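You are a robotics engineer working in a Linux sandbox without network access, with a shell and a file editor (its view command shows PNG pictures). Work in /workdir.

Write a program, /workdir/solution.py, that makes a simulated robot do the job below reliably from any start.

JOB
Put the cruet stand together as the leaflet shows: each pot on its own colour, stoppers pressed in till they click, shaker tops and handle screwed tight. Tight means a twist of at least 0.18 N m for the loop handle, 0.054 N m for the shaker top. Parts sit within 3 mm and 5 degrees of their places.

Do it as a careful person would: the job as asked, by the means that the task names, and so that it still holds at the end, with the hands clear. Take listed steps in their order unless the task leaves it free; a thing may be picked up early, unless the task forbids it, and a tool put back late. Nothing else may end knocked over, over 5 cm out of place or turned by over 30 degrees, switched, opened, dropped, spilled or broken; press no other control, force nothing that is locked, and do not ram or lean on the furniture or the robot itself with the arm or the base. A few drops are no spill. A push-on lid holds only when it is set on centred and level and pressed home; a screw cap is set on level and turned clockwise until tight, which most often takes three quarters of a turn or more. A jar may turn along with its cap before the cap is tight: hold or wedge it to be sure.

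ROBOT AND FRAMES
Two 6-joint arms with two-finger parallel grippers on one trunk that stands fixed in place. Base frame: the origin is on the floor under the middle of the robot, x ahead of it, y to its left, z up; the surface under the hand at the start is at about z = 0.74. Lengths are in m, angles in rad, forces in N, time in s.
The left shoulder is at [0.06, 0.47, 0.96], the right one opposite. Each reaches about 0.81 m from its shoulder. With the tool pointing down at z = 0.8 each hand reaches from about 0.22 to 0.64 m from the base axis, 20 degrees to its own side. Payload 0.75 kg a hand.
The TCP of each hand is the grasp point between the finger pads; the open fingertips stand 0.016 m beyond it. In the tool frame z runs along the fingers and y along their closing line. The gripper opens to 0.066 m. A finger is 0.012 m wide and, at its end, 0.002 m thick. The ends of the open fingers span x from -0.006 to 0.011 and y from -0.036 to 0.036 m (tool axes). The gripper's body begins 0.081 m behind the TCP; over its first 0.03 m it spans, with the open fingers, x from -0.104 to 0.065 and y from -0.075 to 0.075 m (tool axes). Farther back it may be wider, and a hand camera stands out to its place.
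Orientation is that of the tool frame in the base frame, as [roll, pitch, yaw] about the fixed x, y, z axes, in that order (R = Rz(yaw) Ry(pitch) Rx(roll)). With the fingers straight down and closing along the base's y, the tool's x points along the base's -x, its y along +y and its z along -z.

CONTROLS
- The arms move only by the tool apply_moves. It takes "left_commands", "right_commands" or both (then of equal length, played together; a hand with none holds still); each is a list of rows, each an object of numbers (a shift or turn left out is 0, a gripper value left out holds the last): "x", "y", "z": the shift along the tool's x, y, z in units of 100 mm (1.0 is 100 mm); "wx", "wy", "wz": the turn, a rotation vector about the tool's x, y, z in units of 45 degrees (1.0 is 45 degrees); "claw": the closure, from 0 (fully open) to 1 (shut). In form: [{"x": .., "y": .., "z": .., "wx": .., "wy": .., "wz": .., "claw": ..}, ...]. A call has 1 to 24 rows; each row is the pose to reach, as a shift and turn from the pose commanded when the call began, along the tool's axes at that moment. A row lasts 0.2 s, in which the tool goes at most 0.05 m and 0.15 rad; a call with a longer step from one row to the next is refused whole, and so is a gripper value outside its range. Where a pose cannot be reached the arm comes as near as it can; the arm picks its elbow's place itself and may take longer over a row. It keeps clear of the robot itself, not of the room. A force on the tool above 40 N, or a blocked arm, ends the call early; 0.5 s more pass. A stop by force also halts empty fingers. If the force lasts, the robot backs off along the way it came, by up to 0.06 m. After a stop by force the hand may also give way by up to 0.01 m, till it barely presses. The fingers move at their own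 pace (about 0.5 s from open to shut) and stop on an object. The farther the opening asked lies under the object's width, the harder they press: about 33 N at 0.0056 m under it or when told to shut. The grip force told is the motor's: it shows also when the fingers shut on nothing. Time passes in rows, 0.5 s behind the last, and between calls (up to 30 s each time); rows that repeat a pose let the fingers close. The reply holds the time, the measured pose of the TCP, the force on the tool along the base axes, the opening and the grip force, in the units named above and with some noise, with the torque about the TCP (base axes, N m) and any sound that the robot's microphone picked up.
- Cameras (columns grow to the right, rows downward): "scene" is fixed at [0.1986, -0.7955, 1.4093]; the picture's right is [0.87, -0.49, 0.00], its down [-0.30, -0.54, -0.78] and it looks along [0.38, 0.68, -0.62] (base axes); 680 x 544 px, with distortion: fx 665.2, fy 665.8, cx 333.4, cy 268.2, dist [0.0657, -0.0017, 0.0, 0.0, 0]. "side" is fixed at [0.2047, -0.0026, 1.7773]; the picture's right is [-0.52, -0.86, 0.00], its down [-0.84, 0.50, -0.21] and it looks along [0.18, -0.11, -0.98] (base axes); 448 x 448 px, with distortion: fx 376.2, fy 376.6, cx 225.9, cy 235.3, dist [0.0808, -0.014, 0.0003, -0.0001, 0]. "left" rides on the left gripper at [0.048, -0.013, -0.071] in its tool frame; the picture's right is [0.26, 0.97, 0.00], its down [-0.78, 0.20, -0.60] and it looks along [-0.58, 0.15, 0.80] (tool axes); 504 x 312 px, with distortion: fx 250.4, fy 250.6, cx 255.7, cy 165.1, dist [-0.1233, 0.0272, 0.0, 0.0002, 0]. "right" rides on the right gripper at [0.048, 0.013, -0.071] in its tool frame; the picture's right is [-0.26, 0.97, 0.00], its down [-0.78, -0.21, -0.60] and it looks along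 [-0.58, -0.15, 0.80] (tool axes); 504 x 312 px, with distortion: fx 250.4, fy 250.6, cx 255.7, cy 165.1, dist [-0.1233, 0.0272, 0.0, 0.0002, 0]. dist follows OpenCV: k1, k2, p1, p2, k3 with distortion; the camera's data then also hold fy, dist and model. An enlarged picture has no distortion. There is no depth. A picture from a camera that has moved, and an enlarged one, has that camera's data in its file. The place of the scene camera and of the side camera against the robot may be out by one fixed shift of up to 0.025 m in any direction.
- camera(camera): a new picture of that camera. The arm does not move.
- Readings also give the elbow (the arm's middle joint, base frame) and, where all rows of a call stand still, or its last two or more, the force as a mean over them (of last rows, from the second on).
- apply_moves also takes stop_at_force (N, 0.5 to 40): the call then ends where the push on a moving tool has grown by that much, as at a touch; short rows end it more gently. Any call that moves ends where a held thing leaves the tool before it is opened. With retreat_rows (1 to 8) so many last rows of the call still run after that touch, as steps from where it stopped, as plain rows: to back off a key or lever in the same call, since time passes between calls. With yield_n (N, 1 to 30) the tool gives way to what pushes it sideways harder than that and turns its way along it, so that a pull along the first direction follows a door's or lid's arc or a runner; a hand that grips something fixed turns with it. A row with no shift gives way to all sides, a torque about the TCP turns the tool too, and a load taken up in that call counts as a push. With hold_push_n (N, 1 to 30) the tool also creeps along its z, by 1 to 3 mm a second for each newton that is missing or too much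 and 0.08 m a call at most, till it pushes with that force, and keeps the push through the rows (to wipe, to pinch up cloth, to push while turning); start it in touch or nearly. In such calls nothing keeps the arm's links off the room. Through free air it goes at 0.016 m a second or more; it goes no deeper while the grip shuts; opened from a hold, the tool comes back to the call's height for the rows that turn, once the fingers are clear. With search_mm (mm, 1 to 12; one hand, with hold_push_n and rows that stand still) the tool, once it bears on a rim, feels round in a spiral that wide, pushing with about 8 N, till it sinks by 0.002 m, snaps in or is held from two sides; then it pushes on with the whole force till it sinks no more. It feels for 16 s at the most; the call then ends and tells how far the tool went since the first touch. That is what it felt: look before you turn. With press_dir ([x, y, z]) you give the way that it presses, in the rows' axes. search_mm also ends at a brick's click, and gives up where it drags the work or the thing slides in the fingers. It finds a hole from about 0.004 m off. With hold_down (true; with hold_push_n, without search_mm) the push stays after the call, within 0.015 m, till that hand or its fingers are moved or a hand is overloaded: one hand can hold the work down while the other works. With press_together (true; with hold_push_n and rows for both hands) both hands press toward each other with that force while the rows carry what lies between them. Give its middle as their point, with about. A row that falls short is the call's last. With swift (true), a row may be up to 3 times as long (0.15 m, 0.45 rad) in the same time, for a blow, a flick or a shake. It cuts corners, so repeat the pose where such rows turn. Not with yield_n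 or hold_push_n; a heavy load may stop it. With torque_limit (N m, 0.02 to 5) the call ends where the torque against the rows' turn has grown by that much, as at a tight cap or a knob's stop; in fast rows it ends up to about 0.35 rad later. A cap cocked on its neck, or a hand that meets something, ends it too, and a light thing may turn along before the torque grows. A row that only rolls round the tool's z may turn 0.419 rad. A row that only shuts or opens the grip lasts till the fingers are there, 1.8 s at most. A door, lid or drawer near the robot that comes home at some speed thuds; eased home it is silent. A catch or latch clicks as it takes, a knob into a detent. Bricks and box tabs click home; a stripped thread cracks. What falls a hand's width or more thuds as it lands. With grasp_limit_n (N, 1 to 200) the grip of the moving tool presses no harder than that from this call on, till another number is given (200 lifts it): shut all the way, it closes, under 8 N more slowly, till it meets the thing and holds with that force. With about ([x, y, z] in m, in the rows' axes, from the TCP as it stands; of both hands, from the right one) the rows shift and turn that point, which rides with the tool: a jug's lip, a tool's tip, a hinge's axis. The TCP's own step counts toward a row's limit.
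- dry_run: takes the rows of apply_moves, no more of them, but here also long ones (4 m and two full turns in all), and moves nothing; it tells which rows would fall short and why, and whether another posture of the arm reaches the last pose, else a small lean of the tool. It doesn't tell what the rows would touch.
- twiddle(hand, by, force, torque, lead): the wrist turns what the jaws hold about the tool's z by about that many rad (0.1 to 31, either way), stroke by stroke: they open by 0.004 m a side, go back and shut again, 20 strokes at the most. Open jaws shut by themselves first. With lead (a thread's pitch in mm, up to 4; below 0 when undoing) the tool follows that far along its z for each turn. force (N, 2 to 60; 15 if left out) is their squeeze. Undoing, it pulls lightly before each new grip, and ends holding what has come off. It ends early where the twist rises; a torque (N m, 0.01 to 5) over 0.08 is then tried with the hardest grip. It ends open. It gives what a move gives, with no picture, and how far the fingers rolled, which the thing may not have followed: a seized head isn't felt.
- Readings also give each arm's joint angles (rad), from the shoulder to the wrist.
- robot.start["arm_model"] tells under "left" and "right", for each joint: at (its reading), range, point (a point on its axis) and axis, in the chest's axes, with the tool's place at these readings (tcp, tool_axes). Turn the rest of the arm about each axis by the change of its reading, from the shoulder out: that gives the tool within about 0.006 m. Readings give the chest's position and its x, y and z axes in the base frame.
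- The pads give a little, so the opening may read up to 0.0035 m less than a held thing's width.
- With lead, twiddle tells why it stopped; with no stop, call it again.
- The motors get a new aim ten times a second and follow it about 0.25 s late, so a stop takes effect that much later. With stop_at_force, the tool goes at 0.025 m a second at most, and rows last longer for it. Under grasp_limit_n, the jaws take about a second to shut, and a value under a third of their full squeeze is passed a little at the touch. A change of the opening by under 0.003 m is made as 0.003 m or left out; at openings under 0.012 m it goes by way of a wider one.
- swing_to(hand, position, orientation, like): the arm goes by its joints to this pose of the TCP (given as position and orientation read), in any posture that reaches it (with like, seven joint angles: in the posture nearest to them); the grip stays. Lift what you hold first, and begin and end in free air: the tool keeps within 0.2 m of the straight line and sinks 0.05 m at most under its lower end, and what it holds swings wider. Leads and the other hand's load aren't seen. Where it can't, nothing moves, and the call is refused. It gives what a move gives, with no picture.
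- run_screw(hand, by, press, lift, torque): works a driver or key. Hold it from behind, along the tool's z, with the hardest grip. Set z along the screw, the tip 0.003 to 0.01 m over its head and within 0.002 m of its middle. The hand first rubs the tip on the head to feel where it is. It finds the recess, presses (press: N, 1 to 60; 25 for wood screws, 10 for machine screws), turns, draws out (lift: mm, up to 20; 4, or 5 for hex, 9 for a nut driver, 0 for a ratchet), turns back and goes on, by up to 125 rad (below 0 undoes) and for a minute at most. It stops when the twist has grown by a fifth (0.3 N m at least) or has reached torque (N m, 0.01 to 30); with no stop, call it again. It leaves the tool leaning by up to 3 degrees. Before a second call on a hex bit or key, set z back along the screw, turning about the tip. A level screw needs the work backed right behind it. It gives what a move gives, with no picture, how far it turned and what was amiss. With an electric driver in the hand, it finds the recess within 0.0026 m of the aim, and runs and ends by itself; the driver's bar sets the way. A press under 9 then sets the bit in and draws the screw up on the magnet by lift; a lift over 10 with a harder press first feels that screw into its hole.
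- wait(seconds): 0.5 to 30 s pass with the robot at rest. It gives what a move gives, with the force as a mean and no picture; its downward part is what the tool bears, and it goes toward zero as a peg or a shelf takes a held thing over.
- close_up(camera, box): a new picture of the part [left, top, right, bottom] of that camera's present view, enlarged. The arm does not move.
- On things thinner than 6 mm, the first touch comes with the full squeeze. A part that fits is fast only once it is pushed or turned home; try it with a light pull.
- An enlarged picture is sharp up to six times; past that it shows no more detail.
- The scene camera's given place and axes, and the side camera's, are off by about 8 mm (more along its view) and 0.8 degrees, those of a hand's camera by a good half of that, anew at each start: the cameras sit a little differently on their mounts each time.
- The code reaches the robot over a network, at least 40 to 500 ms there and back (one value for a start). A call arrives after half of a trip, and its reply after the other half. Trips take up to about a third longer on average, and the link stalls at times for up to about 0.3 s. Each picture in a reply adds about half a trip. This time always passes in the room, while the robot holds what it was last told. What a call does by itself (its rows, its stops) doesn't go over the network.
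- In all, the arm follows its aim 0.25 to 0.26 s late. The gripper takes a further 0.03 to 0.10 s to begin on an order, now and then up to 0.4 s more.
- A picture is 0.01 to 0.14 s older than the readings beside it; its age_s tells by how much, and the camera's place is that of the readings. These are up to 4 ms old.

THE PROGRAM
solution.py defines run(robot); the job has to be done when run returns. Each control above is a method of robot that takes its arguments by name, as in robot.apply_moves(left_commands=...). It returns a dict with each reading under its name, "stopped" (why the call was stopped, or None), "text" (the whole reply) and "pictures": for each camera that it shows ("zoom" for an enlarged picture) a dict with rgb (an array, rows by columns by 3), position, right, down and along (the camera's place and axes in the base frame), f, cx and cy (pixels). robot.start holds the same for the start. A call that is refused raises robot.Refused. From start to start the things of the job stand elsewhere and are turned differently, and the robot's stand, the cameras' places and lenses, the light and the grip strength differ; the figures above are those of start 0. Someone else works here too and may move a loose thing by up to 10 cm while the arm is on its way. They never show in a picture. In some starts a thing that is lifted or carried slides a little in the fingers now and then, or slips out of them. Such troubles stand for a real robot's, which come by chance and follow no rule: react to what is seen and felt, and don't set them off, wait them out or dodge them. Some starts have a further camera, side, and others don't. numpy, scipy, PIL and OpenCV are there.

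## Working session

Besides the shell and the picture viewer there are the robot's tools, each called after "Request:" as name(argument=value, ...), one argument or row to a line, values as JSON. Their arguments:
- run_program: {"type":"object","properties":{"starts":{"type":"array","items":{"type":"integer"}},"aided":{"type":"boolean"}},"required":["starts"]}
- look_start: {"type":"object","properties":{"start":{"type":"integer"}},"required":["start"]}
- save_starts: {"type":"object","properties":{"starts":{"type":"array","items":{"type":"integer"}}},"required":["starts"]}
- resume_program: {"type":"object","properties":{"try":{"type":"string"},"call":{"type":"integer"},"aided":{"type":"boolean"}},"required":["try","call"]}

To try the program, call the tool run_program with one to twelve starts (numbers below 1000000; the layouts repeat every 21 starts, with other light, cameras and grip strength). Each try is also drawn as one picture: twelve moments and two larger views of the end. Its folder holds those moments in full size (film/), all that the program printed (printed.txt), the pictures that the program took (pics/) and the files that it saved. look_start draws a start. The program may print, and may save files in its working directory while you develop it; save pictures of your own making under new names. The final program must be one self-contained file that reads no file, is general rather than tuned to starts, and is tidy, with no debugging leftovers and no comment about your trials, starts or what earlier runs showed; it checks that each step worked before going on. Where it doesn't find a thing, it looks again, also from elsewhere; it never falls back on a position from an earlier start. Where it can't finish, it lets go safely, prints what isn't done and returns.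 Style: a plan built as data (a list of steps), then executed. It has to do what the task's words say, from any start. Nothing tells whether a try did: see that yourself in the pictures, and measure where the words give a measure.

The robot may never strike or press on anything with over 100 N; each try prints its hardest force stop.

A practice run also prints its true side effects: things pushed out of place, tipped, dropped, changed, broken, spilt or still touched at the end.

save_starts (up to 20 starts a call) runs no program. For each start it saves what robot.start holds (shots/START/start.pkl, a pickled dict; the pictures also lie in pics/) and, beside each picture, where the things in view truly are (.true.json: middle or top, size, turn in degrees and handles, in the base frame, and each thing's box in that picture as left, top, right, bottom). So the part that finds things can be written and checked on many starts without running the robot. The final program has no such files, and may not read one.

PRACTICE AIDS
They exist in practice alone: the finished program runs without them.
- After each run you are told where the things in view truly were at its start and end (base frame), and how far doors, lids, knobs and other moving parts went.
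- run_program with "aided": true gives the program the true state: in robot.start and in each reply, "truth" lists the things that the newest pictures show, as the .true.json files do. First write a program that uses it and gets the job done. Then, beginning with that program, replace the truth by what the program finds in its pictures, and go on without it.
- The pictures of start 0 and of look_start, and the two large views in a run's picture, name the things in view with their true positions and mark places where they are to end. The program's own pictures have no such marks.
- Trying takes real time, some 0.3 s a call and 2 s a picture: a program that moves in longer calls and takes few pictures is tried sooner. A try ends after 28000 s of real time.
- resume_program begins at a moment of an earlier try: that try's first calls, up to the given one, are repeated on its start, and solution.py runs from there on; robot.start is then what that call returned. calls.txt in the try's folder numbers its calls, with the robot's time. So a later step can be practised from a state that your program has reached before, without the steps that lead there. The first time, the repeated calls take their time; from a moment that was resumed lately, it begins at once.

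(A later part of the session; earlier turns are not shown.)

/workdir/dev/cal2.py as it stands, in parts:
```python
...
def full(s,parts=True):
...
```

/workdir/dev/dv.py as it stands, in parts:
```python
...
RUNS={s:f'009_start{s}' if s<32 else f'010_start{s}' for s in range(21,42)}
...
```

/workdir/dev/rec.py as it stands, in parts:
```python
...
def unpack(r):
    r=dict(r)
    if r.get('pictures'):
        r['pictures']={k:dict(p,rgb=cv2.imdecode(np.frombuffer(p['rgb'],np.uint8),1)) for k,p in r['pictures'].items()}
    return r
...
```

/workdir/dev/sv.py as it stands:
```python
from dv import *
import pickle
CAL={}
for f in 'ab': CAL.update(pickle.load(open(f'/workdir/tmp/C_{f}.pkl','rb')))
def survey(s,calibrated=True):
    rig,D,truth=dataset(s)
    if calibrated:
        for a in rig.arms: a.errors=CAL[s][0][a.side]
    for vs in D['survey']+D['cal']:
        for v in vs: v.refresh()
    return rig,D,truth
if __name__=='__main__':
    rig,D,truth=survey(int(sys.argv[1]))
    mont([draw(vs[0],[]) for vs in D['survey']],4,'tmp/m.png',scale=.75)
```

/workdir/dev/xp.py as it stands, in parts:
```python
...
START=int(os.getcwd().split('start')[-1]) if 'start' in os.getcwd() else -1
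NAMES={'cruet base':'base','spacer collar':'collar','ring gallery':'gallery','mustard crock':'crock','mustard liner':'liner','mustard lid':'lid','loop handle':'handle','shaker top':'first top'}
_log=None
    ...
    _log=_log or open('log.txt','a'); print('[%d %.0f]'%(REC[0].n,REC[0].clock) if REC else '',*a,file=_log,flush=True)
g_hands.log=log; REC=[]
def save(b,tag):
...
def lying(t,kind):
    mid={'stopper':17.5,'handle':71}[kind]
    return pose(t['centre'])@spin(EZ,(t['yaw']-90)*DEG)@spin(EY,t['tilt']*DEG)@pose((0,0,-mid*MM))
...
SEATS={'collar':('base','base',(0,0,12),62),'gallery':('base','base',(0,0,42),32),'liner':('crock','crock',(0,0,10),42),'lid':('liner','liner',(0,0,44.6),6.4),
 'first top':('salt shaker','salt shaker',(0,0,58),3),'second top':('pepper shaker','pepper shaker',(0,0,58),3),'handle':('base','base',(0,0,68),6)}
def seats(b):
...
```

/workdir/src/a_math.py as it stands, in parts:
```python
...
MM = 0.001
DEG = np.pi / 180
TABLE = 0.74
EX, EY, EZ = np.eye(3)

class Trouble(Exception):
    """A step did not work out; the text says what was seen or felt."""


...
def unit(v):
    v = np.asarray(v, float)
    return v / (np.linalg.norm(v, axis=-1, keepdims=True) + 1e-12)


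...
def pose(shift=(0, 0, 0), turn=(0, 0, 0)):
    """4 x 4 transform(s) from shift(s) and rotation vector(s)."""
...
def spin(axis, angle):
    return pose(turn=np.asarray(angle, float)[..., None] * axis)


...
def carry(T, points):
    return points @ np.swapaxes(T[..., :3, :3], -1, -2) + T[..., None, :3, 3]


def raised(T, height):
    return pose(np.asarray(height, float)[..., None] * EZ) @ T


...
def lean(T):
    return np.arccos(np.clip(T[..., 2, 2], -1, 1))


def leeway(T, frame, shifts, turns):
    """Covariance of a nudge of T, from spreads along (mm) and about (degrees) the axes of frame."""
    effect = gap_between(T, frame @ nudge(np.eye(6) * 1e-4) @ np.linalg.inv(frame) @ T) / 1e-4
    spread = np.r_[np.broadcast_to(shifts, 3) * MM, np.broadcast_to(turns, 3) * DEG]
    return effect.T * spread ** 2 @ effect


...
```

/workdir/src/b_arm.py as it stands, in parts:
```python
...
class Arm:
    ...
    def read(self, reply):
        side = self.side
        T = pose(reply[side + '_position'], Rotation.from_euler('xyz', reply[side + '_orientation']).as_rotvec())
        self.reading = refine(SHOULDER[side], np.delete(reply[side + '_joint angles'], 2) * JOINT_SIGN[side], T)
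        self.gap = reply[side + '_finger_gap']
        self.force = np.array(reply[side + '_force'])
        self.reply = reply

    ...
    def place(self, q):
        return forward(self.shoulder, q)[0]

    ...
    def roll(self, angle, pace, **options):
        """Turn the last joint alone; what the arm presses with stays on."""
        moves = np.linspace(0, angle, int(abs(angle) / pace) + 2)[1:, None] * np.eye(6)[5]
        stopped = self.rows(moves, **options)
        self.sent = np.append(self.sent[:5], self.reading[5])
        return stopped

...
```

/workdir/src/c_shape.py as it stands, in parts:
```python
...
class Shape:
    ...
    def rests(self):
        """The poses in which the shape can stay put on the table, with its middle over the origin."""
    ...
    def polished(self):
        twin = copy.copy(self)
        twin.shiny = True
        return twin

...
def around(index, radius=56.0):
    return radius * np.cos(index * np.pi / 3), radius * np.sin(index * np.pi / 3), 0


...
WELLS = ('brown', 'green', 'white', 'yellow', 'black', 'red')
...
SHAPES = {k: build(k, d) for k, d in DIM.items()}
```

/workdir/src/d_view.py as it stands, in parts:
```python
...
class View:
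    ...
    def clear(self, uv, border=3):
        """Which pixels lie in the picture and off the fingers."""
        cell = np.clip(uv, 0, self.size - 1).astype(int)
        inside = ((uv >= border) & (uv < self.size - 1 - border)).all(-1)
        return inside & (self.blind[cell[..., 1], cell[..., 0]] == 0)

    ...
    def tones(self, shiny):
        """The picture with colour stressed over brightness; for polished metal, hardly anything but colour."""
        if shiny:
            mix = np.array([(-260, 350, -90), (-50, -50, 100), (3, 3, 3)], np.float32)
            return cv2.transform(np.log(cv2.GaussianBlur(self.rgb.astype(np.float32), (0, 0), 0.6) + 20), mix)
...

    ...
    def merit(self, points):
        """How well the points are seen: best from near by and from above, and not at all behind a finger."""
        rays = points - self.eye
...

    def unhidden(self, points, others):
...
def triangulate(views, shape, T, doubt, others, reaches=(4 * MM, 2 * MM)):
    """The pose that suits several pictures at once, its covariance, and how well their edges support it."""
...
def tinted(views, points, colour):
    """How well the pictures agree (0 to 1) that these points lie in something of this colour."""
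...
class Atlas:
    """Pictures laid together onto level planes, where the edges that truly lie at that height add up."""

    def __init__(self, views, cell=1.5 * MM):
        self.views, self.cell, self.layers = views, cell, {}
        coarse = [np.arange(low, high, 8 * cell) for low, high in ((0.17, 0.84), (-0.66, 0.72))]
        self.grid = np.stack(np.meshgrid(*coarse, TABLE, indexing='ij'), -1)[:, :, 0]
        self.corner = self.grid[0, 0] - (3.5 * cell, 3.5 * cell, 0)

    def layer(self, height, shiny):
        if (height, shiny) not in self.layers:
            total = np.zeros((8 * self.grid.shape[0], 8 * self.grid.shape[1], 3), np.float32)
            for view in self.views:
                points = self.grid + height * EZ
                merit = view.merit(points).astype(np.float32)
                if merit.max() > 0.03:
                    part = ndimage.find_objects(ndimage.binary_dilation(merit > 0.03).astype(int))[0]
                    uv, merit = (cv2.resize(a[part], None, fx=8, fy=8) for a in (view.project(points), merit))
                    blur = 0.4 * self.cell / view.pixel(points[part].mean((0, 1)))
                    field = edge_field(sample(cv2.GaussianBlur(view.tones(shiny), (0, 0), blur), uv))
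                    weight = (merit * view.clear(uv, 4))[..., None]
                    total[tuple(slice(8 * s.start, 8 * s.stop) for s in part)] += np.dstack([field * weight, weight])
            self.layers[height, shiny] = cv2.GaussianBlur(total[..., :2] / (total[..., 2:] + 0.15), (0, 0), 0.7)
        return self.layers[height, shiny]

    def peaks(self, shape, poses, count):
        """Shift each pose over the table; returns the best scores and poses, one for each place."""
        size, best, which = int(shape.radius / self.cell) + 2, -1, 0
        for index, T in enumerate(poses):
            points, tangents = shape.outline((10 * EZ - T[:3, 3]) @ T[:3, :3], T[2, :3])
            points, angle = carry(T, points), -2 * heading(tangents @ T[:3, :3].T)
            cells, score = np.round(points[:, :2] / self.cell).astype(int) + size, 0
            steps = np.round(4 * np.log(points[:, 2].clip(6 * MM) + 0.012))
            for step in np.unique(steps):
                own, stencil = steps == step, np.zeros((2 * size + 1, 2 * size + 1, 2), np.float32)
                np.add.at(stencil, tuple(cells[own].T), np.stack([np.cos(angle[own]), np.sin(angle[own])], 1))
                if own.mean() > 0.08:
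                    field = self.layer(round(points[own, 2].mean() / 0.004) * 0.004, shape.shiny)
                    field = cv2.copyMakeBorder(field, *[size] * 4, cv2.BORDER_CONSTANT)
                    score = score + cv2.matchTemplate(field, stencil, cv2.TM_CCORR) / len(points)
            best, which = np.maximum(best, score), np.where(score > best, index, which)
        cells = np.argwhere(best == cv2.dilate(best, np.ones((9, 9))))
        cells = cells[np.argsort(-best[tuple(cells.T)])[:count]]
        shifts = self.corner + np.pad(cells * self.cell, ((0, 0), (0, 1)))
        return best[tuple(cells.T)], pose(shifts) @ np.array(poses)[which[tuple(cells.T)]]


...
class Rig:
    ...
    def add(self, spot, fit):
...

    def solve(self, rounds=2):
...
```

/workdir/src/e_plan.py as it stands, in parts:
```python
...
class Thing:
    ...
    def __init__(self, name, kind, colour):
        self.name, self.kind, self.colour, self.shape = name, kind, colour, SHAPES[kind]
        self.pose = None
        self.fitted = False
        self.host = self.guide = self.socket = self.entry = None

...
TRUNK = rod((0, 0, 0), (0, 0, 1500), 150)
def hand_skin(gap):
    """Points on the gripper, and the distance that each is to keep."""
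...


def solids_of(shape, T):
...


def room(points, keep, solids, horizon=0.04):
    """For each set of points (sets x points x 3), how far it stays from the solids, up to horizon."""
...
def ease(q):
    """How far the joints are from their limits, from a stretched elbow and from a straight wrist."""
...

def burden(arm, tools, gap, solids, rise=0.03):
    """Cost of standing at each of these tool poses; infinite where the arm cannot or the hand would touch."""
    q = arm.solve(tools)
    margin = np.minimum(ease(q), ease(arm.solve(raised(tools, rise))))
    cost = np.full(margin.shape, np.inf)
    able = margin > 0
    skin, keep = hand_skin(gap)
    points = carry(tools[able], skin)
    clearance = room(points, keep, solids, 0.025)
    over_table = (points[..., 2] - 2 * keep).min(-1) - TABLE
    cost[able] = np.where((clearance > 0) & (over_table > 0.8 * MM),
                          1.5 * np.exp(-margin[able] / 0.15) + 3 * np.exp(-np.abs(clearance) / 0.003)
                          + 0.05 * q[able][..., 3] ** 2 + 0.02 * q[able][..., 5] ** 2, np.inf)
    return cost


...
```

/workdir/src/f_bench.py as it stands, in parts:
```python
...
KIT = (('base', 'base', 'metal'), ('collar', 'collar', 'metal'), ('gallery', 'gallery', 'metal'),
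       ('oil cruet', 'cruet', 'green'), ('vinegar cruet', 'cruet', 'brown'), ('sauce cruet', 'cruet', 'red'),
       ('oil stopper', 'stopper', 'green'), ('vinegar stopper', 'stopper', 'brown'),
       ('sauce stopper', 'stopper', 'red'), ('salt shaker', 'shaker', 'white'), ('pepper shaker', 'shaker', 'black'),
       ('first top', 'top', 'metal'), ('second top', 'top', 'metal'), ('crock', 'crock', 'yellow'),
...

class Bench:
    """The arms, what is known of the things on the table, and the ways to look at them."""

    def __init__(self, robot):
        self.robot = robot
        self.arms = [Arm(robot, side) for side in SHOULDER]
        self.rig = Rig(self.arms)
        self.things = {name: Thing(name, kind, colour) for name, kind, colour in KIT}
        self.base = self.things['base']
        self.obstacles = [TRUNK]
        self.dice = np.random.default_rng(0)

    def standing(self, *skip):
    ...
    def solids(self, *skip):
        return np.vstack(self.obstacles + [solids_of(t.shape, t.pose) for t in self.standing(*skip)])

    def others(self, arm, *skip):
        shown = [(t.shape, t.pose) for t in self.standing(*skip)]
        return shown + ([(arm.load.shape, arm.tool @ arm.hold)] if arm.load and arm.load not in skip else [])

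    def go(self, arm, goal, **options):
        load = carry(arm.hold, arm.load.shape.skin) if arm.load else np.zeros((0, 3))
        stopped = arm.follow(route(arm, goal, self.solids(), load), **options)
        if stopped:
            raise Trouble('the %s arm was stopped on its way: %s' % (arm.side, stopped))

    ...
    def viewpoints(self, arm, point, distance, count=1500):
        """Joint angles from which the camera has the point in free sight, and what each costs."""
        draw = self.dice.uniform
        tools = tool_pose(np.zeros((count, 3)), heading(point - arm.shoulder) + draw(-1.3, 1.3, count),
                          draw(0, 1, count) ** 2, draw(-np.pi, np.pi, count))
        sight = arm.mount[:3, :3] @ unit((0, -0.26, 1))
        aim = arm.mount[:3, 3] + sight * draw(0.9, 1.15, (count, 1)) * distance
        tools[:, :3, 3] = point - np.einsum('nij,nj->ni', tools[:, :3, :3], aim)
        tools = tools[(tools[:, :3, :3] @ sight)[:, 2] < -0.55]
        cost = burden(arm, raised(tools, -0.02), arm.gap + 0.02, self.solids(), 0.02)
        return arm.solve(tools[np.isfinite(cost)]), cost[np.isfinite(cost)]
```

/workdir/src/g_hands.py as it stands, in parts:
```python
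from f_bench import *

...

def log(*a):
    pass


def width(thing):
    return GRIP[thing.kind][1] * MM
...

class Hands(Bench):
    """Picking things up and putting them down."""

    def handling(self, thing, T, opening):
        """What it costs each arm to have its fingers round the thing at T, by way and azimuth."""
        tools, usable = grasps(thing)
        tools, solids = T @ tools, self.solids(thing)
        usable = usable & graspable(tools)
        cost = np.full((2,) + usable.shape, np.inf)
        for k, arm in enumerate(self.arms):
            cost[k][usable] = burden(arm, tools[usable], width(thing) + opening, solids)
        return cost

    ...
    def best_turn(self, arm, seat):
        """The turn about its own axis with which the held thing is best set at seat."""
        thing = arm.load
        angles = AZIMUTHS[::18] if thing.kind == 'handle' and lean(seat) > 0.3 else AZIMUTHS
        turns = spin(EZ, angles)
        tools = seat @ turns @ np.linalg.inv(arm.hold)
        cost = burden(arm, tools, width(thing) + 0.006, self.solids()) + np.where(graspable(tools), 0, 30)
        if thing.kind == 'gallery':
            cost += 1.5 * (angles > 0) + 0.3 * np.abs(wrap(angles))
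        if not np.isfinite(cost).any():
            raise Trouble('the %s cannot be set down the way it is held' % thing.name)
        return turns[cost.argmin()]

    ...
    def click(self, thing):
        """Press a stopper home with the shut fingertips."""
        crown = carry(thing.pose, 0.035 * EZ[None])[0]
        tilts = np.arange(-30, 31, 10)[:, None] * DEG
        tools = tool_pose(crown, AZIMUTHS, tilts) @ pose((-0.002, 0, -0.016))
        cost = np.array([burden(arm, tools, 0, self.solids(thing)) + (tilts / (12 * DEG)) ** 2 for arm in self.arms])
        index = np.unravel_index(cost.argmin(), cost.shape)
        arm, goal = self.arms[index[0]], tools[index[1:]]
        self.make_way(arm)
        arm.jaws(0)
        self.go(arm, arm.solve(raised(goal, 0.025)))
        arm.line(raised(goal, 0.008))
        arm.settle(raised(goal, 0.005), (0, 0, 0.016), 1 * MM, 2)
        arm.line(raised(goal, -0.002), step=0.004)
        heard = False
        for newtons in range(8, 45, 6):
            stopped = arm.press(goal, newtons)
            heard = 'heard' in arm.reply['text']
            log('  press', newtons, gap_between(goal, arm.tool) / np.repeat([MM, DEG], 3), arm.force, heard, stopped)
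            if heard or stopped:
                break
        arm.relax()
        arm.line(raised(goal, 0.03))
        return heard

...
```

```bash
cd /workdir && python3 - <<'E'
p='src/d_view.py'; s=open(p).read()
s=s.replace("def layer(self, height, shiny):\n        if (height, shiny) not in self.layers:","def layer(self, height):\n        if height not in self.layers:").replace("self.layers[height, shiny]","self.layers[height]").replace("view.tones(shiny), (0, 0), blur)","view.tones(False), (0, 0), blur)").replace("* 0.004, shape.shiny)","* 0.004)")
s=s.replace("def __init__(self, views, cell=1.5 * MM):","def __init__(self, views, cell=2 * MM):")
open(p,'w').write(s)

p='src/e_plan.py'; s=open(p).read()
a=s.index('def burden(')
s=s[:a]+'''class Space:
    """What a hand has to keep clear of: solids, and a ground that rises wherever nothing is known."""

    def __init__(self, solids, ground):
        self.solids, self.ground = solids, ground

    def headroom(self, points, keep):
        return (points[..., 2] - self.ground(points) - keep).min(-1)


def burden(arm, tools, gap, space, rise=0.03):
    """Cost of standing at each of these tool poses; infinite where the arm cannot or the hand would touch."""
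    q = arm.solve(tools)
    margin = np.minimum(ease(q), ease(arm.solve(raised(tools, rise))))
    cost = np.full(margin.shape, np.inf)
    able = margin > 0
    skin, keep = hand_skin(gap)
    able[able] = space.headroom(carry(tools[able], skin), 2 * keep) > 0.8 * MM
    clearance = room(carry(tools[able], skin), keep, space.solids, 0.025)
    cost[able] = np.where(clearance > 0, 1.5 * np.exp(-margin[able] / 0.15) + 3 * np.exp(-np.abs(clearance) / 0.003)
                          + 0.05 * q[able][..., 3] ** 2 + 0.02 * q[able][..., 5] ** 2, np.inf)
    return cost


def route(arm, goal, space, load=np.zeros((0, 3))):
    """Joint angles that lead from where the arm is to goal, up, over and down again."""
    skin, keep = hand_skin(arm.gap)
    skin, keep = np.vstack([skin, load]), np.r_[keep, np.zeros(len(load))]

    def clearance(points):
        return np.minimum(room(points, keep, space.solids), space.headroom(points, keep))

    def ladder(q):
        rungs = [q]
        for above in arm.solve(raised(arm.place(q), np.arange(1, 6) * 0.028)):
            if ease(above) < -0.05 or np.abs(above - rungs[-1]).max() > 0.5:
                break
            rungs.append(above)
        return rungs + [rungs[-1] - (0, 0.1 * k, 0, 0, 0, 0) for k in range(1, 8)]

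    up, down = ladder(arm.q), ladder(goal)
    for i, j in sorted(np.ndindex(len(up), len(down)), key=lambda pair: sum(pair) + 0.2 * abs(pair[0] - pair[1])):
        ends = carry(arm.place([up[i], down[j]]), skin)
        length = max(np.linalg.norm(ends[1] - ends[0], axis=1).max(), 0.15 * np.abs(up[i] - down[j]).max())
        if ends[..., 2].min() < TABLE + min(0.115, 0.6 * length) or clearance(ends).min() <= 0:
            continue
        share = np.linspace(0, 1, int(length / 0.012) + 3)
        wanted = np.minimum(0.022, (clearance(ends) + 0.5 * length * np.stack([share, 1 - share], 1)).min(1) - 2 * MM)
        if (clearance(carry(arm.place(up[i] + share[:, None] * (down[j] - up[i])), skin)) > wanted).all():
            return np.array(up[1:i + 1] + down[j::-1])
    raise Trouble('there is no free way for the %s arm' % arm.side)
'''
open(p,'w').write(s)

p='src/f_bench.py'; s=open(p).read()
s=s.replace("        self.obstacles = [TRUNK]\n","        self.field = self.court = None\n        self.back = 0.8\n")
s=s.replace('''        return np.vstack(self.obstacles + [solids_of(t.shape, t.pose) for t in self.standing(*skip)])
''','''        return np.vstack([TRUNK] + [solids_of(t.shape, t.pose) for t in self.standing(*skip)])

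    def space(self, *skip):
        return Space(self.solids(*skip), self.ground)

    def fence(self):
        """Take the patch that the kit is spread over as the only part of the table that is known to be clear."""
        points = np.vstack([carry(t.pose, t.shape.skin)[:, :2] for t in self.standing()])
        self.field, self.court = hull_of(points), hull_of(np.vstack([points, points * (0, 1)]))
        self.back = points[:, 0].max()

    def ground(self, points):
        beyond = 0.13 if self.court is None else outside(self.court, points)
        return TABLE + np.maximum(np.clip(1.2 * (beyond - 0.03), 0, 0.15),
                                  np.clip(2.5 * (points[..., 0] - self.back - 0.03), 0, 0.35))
''')
s=s.replace("route(arm, goal, self.solids(), load)","route(arm, goal, self.space(), load)").replace("arm.gap + 0.02, self.solids(), 0.02)","arm.gap + 0.02, self.space(), 0.02)")
s=s.replace('''class Bench:''','''def hull_of(points):
    """The sides of a twelve-cornered outline round the points: outward normals, and how far out each side lies."""
    normals = spin(EZ, np.arange(12) * np.pi / 6)[:, :2, 0]
    return normals, (points @ normals.T).max(0)


def outside(hull, points):
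    return (points[..., :2] @ hull[0].T - hull[1]).max(-1)


class Bench:''')
open(p,'w').write(s)

p='src/g_hands.py'; s=open(p).read()
s=s.replace("from f_bench import *","from f_scout import *").replace("class Hands(Bench)","class Hands(Scout)")
s=s.replace("tools, solids = T @ tools, self.solids(thing)","tools, space = T @ tools, self.space(thing)").replace("width(thing) + opening, solids)","width(thing) + opening, space)").replace("width(thing) + 0.006, self.solids())","width(thing) + 0.006, self.space())").replace("tools, 0, self.solids(thing))","tools, 0, self.space(thing))")
s=s.replace("def log(*a):\n    pass\n\n\n","")
open(p,'w').write(s)
p='src/a_math.py'; s=open(p).read()
s=s.replace("class Trouble(","LOG = []\n\n\ndef log(*a):\n    for sink in LOG: sink(*a)\n\n\nclass Trouble(")
open(p,'w').write(s)
p='dev/xp.py'; s=open(p).read()
s=s.replace("g_hands.log=log; REC=[]","REC=[]; LOG.append(log) if START>=0 else None")
open(p,'w').write(s)
E
cat > src/f_scout.py <<'E'
from f_bench import *

STATIONS = ((0.25, 15, 1.08, 0, 0), (0.45, 60, 1.05, 0, 55), (0.58, 52, 1.0, 30, 140), (0.6, 15, 1.0, 30, 140),
            (0.42, 35, 1.02, 30, 140))
LYING = ('stopper', 'handle')
# Lift in mm and slope in degrees of a thing that leans on the edge of the rest.
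PROPPED = ((0, 0), (5, 20), (5, -20), (6, 40), (6, -40), (10, 0))


def lies(T):
    return 0.3 < lean(T) < 2.8


def attitudes(kind, fallen):
    """The poses over the origin in which a kind is usually found, or all that it can come to rest in."""
    shape, poses = SHAPES[kind], []
    for rest in [np.eye(4)] if kind in ('rest', 'base') else shape.rests():
        if fallen or (lies(rest) if kind in LYING else lean(rest) < 0.3):
            span = 2 * np.pi if lies(rest) or kind == 'rest' else np.pi / 3 if kind in ('base', 'gallery') else 0
            count = int(span * shape.radius / (5.5 * MM)) + 1
            poses += list(spin(EZ, np.arange(count) * span / count) @ rest)
    return poses


def seen_as(thing, T):
    return thing.shape.polished() if thing.kind == 'handle' and lean(T) > 1 else thing.shape


class Scout(Bench):
    """Finding the things, and the arms' own errors."""

    def identify(self, views, things, fallen=False):
        """Give a pose to each of these things that the pictures show."""
        atlas, peaks = Atlas(views), {}
        for thing in things:
            shape = thing.shape
            if thing.kind not in peaks:
                peaks[thing.kind] = atlas.peaks(shape, attitudes(thing.kind, fallen), 250)
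            scores, poses = peaks[thing.kind]
            cores = carry(poses, np.outer((0.5, 1, 1.4), shape.middle))
            colours = tinted(views, cores.reshape(-1, 3), thing.colour).reshape(-1, 3).mean(1)
            props = [self.things['rest']] * (thing.kind in LYING)
            scores = scores * colours * (room(carry(poses, shape.skin), 0, self.solids(thing, *props)) > -3 * MM)
            order = [k for k in np.argsort(-scores)[:4] if scores[k] > max(0.07, 0.65 * scores.max())]
            tried = [self.examine(views, thing, poses[k]) + (colours[k],) for k in order]
            log('identify', thing.name, *['%s %.2f sup %.2f col %.2f |' % (t[0][:2, 3].round(3), scores[k], t[2], t[3]) for k, t in zip(order, tried)])
            tried = [entry for entry in tried if entry[2] > 0.25 and entry[3] > 0.25]
            if tried:
                thing.pose, thing.doubt, _, _ = max(tried, key=lambda entry: entry[2] * entry[3] ** 0.5)

    def examine(self, views, thing, T):
        """Fit a thing that seems to be at T in the pictures that show it best: pose, covariance and support."""
        shape, others, rest = thing.shape, self.others(None, thing), self.things['rest']
        skin = carry(T, shape.skin)
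        merits = [np.mean(view.merit(skin) * view.unhidden(skin, others)) for view in views]
        chosen = []
        for k in np.argsort(merits)[::-1]:
            if merits[k] > 0.15 * max(merits) and all(np.linalg.norm(views[k].eye - v.eye) > 0.02 for v in chosen):
                chosen.append(views[k])
        middle = pose(carry(T, shape.middle[None])[0])
        starts, shifts, turns = [T], (3, 3, 0.7), (1, 1, 8)
        if lies(T) and rest.pose is not None and room(skin[None], 0, solids_of(rest.shape, rest.pose)) < 4 * MM:
            across = unit(np.cross(T[:3, 2], EZ)) * min(1, 0.022 / shape.radius)
            starts = [middle @ pose(lift * MM * EZ, slope * DEG * across) @ np.linalg.inv(middle) @ T
                      for lift, slope in PROPPED]
            shifts, turns = 4, 12
        found = [triangulate(chosen[:3], shape, start, leeway(start, middle, shifts, turns), others) for start in starts]
        return max(found, key=lambda entry: entry[2])

    def spot_base(self, views):
        """The base's rough pose, from whichever single picture shows it best."""
        shape, found = self.base.shape, [(0.1, None)]
        wells = np.array([np.add(around(k), (0, 0, 14)) for k in range(6)]) * MM
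        for view in views:
            for score, T in zip(*Atlas([view], 3 * MM).peaks(shape, attitudes('base', False)[::2], 3)):
                match = np.array([tinted([view], carry(T, wells), colour) for colour in WELLS])
                found += [(score * np.roll(match, -k, 1).diagonal().mean(), T @ spin(EZ, k * np.pi / 3)) for k in range(6)]
        log('base', *sorted((round(float(s), 2) for s, _ in found), reverse=True)[:5])
        return max(found, key=lambda entry: entry[0])[1]
E
sed -i "s/        return shown + (\[(arm.load.shape, arm.tool @ arm.hold)\] if arm.load and arm.load not in skip else \[\])/        return shown + ([(arm.load.shape, arm.tool @ arm.hold)] if arm and arm.load and arm.load not in skip else [])/" src/f_bench.py
sed -i "s/        self.pose = None$/        self.pose = self.doubt = None/" src/e_plan.py
cat > dev/det2.py <<'E'
from sv import *; import xp,time; from f_scout import *
ORDER=['rest','gallery','oil cruet','vinegar cruet','sauce cruet','liner','crock','pepper shaker','salt shaker','lid','handle','collar','first top','second top','sauce stopper','oil stopper','vinegar stopper']
def detect(s,pick=(0,1,3)):
    rig,D,truth=survey(s); views=[vs[i] for vs in D['survey'] for i in pick]
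    b=Scout(type('R',(),dict(start=rec.unpack(rec.read(RUNS[s])[0][2])))); b.base.pose=CAL[s][1]['base']
    for a in b.arms: a.errors=CAL[s][0][a.side]
    b.identify(views,[b.things[n] for n in ORDER]); return b,views,truth
if __name__=='__main__':
  for s in map(int,sys.argv[1:]):
    f=open(f'tmp/det_{s}.txt','w'); LOG[:]=[lambda *a:print(*a,file=f,flush=True)]
    t0=time.time(); b,views,truth=detect(s); out=[]
    for n in ORDER:
        t=b.things[n]; ts=[x for x in truth if xp.NAMES.get(x['name'],x['name'])==n.replace('second','first')]
        if t.pose is None: out.append(n+' NONE'); continue
        if not ts: continue
        x=min(ts,key=lambda x:np.linalg.norm(t.middle-x['centre'])); e=np.linalg.norm(t.middle-x['centre'])*1e3; a=0
        if t.kind in LYING: a=np.arccos(xp.lying(x,t.kind)[:3,2]@t.pose[:3,2])/DEG
        if t.kind=='top': e=min(np.linalg.norm(b.things[k].middle-x['centre'])*1e3 for k in ('first top','second top') if b.things[k].pose is not None)
        if e>3 or a>5: out.append('%s %.0fmm %.0fdeg'%(n,e,a))
    pickle.dump({n:(t.pose,t.doubt) for n,t in b.things.items()},open(f'tmp/det_{s}.pkl','wb'))
    print(s,'%.0fs'%(time.time()-t0),out,flush=True)
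E
export OMP_NUM_THREADS=1; python3 dev/det2.py $(seq 21 31) & python3 dev/det2.py $(seq 32 41) > tmp/o.txt; wait; cat tmp/o.txt tmp/det_27.txt
```

```text
21 19s ['handle 4mm 1deg', 'first top 80mm 0deg', 'second top 80mm 0deg', 'sauce stopper 241mm 137deg', 'oil stopper 2mm 6deg', 'vinegar stopper 316mm 162deg']
22 21s ['handle 6mm 1deg', 'sauce stopper 234mm 175deg', 'oil stopper 8mm 87deg', 'vinegar stopper 142mm 122deg']
23 21s ['first top 492mm 0deg', 'second top 492mm 0deg', 'sauce stopper 392mm 126deg', 'oil stopper 11mm 102deg', 'vinegar stopper 83mm 98deg']
24 18s ['pepper shaker 305mm 0deg', 'handle 3mm 8deg', 'sauce stopper 650mm 174deg', 'oil stopper NONE', 'vinegar stopper 155mm 70deg']
25 19s ['sauce cruet 4mm 0deg', 'handle 3mm 8deg', 'sauce stopper 634mm 69deg', 'oil stopper 10mm 83deg', 'vinegar stopper 298mm 93deg']
26 18s ['oil cruet 410mm 0deg', 'handle 5mm 2deg', 'first top 165mm 0deg', 'second top 165mm 0deg', 'sauce stopper 11mm 4deg', 'oil stopper 13mm 89deg', 'vinegar stopper 176mm 17deg']
27 19s ['crock NONE', 'pepper shaker 266mm 0deg', 'handle 6mm 8deg', 'first top 377mm 0deg', 'second top 377mm 0deg', 'sauce stopper 1mm 91deg', 'oil stopper 9mm 88deg', 'vinegar stopper 10mm 74deg']
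28 19s ['pepper shaker 162mm 0deg', 'handle 6mm 5deg', 'first top 161mm 0deg', 'second top 161mm 0deg', 'sauce stopper 216mm 56deg', 'oil stopper 2mm 5deg', 'vinegar stopper 225mm 102deg']
29 19s ['first top 288mm 0deg', 'second top 288mm 0deg', 'sauce stopper 429mm 53deg', 'oil stopper 11mm 85deg', 'vinegar stopper 124mm 85deg']
30 18s ['pepper shaker 3mm 0deg', 'handle 3mm 6deg', 'first top 341mm 0deg', 'second top 341mm 0deg', 'sauce stopper 12mm 89deg', 'oil stopper 9mm 7deg', 'vinegar stopper 11mm 76deg']
31 19s ['handle 4mm 1deg', 'first top 115mm 0deg', 'second top 115mm 0deg', 'sauce stopper 660mm 150deg', 'oil stopper 187mm 42deg', 'vinegar stopper 10mm 100deg']
32 21s ['sauce cruet 3mm 0deg', 'crock NONE', 'pepper shaker 224mm 0deg', 'handle 6mm 0deg', 'first top 435mm 0deg', 'second top 435mm 0deg', 'sauce stopper 11mm 87deg', 'oil stopper 0mm 172deg', 'vinegar stopper 205mm 90deg']
33 19s ['pepper shaker 114mm 0deg', 'handle 7mm 3deg', 'first top 318mm 0deg', 'second top 318mm 0deg', 'sauce stopper 657mm 157deg', 'oil stopper 8mm 101deg', 'vinegar stopper 70mm 137deg']
34 19s ['gallery 3mm 0deg', 'pepper shaker 272mm 0deg', 'handle 7mm 8deg', 'first top 419mm 0deg', 'second top 419mm 0deg', 'sauce stopper 10mm 101deg', 'oil stopper 12mm 82deg', 'vinegar stopper 299mm 119deg']
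35 20s ['pepper shaker 158mm 0deg', 'handle 3mm 7deg', 'first top 507mm 0deg', 'second top 507mm 0deg', 'sauce stopper 581mm 149deg', 'oil stopper 2mm 7deg', 'vinegar stopper 136mm 118deg']
36 20s ['pepper shaker 159mm 0deg', 'handle 4mm 4deg', 'sauce stopper 1mm 90deg', 'oil stopper 1mm 7deg', 'vinegar stopper 148mm 35deg']
37 18s ['pepper shaker 179mm 0deg', 'handle 4mm 2deg', 'first top 295mm 0deg', 'second top 295mm 0deg', 'sauce stopper 12mm 92deg', 'oil stopper 1mm 7deg', 'vinegar stopper 216mm 167deg']
38 20s ['pepper shaker 331mm 0deg', 'handle 6mm 2deg', 'sauce stopper 642mm 146deg', 'oil stopper 11mm 70deg', 'vinegar stopper 65mm 80deg']
39 19s ['handle 6mm 5deg', 'first top 226mm 0deg', 'second top 226mm 0deg', 'sauce stopper 251mm 151deg', 'oil stopper 11mm 84deg', 'vinegar stopper 201mm 33deg']
40 19s ['crock NONE', 'sauce stopper 11mm 80deg', 'oil stopper 197mm 63deg', 'vinegar stopper 1mm 7deg']
41 22s ['handle 46mm 171deg', 'sauce stopper 334mm 168deg', 'oil stopper 11mm 87deg', 'vinegar stopper 1mm 7deg']
identify rest [0.4  0.26] 0.35 sup 0.54 col 0.93 | [0.42 0.35] 0.25 sup 0.50 col 0.87 |
identify gallery [0.64 0.27] 0.27 sup 0.48 col 0.71 |
identify oil cruet [ 0.61 -0.16] 0.30 sup 0.64 col 0.75 |
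identify vinegar cruet [ 0.61 -0.23] 0.55 sup 0.67 col 0.90 |
identify sauce cruet [ 0.6  -0.07] 0.43 sup 0.54 col 0.84 |
identify liner [ 0.52 -0.05] 0.63 sup 0.68 col 0.77 |
identify crock [ 0.48 -0.23] 0.42 sup 0.23 col 0.82 |
identify pepper shaker [ 0.52 -0.16] 0.47 sup 0.67 col 0.87 | [0.31 0.  ] 0.44 sup 0.79 col 0.69 | [0.34 0.6 ] 0.33 sup 0.19 col 0.61 |
identify salt shaker [0.31 0.  ] 0.36 sup 0.76 col 0.57 | [0.34 0.6 ] 0.27 sup 0.19 col 0.49 | [ 0.65 -0.34] 0.25 sup 0.14 col 0.96 |
identify lid [ 0.5  -0.23] 0.57 sup 0.71 col 0.85 |
identify handle [0.38 0.29] 0.31 sup 0.40 col 0.93 | [0.51 0.27] 0.24 sup 0.33 col 0.87 | [0.71 0.28] 0.23 sup 0.37 col 0.88 | [ 0.48 -0.12] 0.23 sup 0.14 col 0.67 |
identify collar [0.66 0.05] 0.33 sup 0.62 col 0.83 | [0.31 0.13] 0.30 sup 0.38 col 0.92 | [ 0.75 -0.09] 0.25 sup 0.28 col 0.58 | [0.75 0.08] 0.25 sup 0.34 col 0.83 |
identify first top [0.66 0.32] 0.39 sup 0.42 col 0.86 | [0.67 0.22] 0.39 sup 0.45 col 0.86 | [0.69 0.27] 0.39 sup 0.37 col 0.86 | [ 0.35 -0.16] 0.36 sup 0.33 col 0.95 |
identify second top [0.66 0.32] 0.39 sup 0.42 col 0.86 | [0.67 0.22] 0.39 sup 0.59 col 0.86 | [0.69 0.27] 0.39 sup 0.37 col 0.86 | [ 0.35 -0.16] 0.36 sup 0.33 col 0.95 |
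identify sauce stopper [0.33 0.08] 0.28 sup 0.60 col 0.89 | [0.33 0.04] 0.23 sup 0.33 col 0.69 | [0.3  0.09] 0.21 sup 0.31 col 0.66 |
identify oil stopper [0.31 0.21] 0.21 sup 0.25 col 0.78 | [0.34 0.17] 0.20 sup 0.29 col 0.81 |
identify vinegar stopper [0.39 0.02] 0.18 sup 0.32 col 0.70 | [0.48 0.46] 0.18 sup 0.32 col 0.63 | [0.43 0.05] 0.18 sup 0.25 col 0.66 | [0.48 0.49] 0.17 sup 0.31 col 0.62 |
```

```bash
cd /workdir && wc -l src/* dev/*.py && cat src/a_math.py src/b_arm.py
```

```text
      0 src/__pycache__
    139 src/a_math.py
    160 src/b_arm.py
    189 src/c_shape.py
    348 src/d_view.py
    128 src/e_plan.py
    105 src/f_bench.py
     79 src/f_scout.py
    330 src/g_hands.py
     17 dev/arm.py
     12 dev/at0.py
     39 dev/base.py
     22 dev/cal1.py
     27 dev/cal2.py
     11 dev/cal3.py
      8 dev/calls.py
     22 dev/col.py
     16 dev/det0.py
     13 dev/det1.py
     21 dev/det2.py
     29 dev/dim.py
     27 dev/dim2.py
     32 dev/dv.py
     96 dev/eng.py
     11 dev/fing.py
     19 dev/fing2.py
     48 dev/fitgeo.py
     23 dev/fits.py
     62 dev/geo.py
     43 dev/handcal.py
     70 dev/hc2.py
     41 dev/kin.py
     14 dev/lay.py
      6 dev/lay2.py
     12 dev/mont.py
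     16 dev/mv.py
     17 dev/play.py
     31 dev/rec.py
     11 dev/st.py
      8 dev/st2.py
      8 dev/stiff.py
     24 dev/stiff2.py
     11 dev/still.py
     14 dev/sv.py
      5 dev/t0.py
      8 dev/t1.py
     15 dev/t2.py
     13 dev/t3.py
      3 dev/v1.py
     10 dev/v2.py
     16 dev/v3.py
      6 dev/view.py
    111 dev/xp.py
     11 dev/zb.py
   2557 totalwc: src/__pycache__: Is a directory
```

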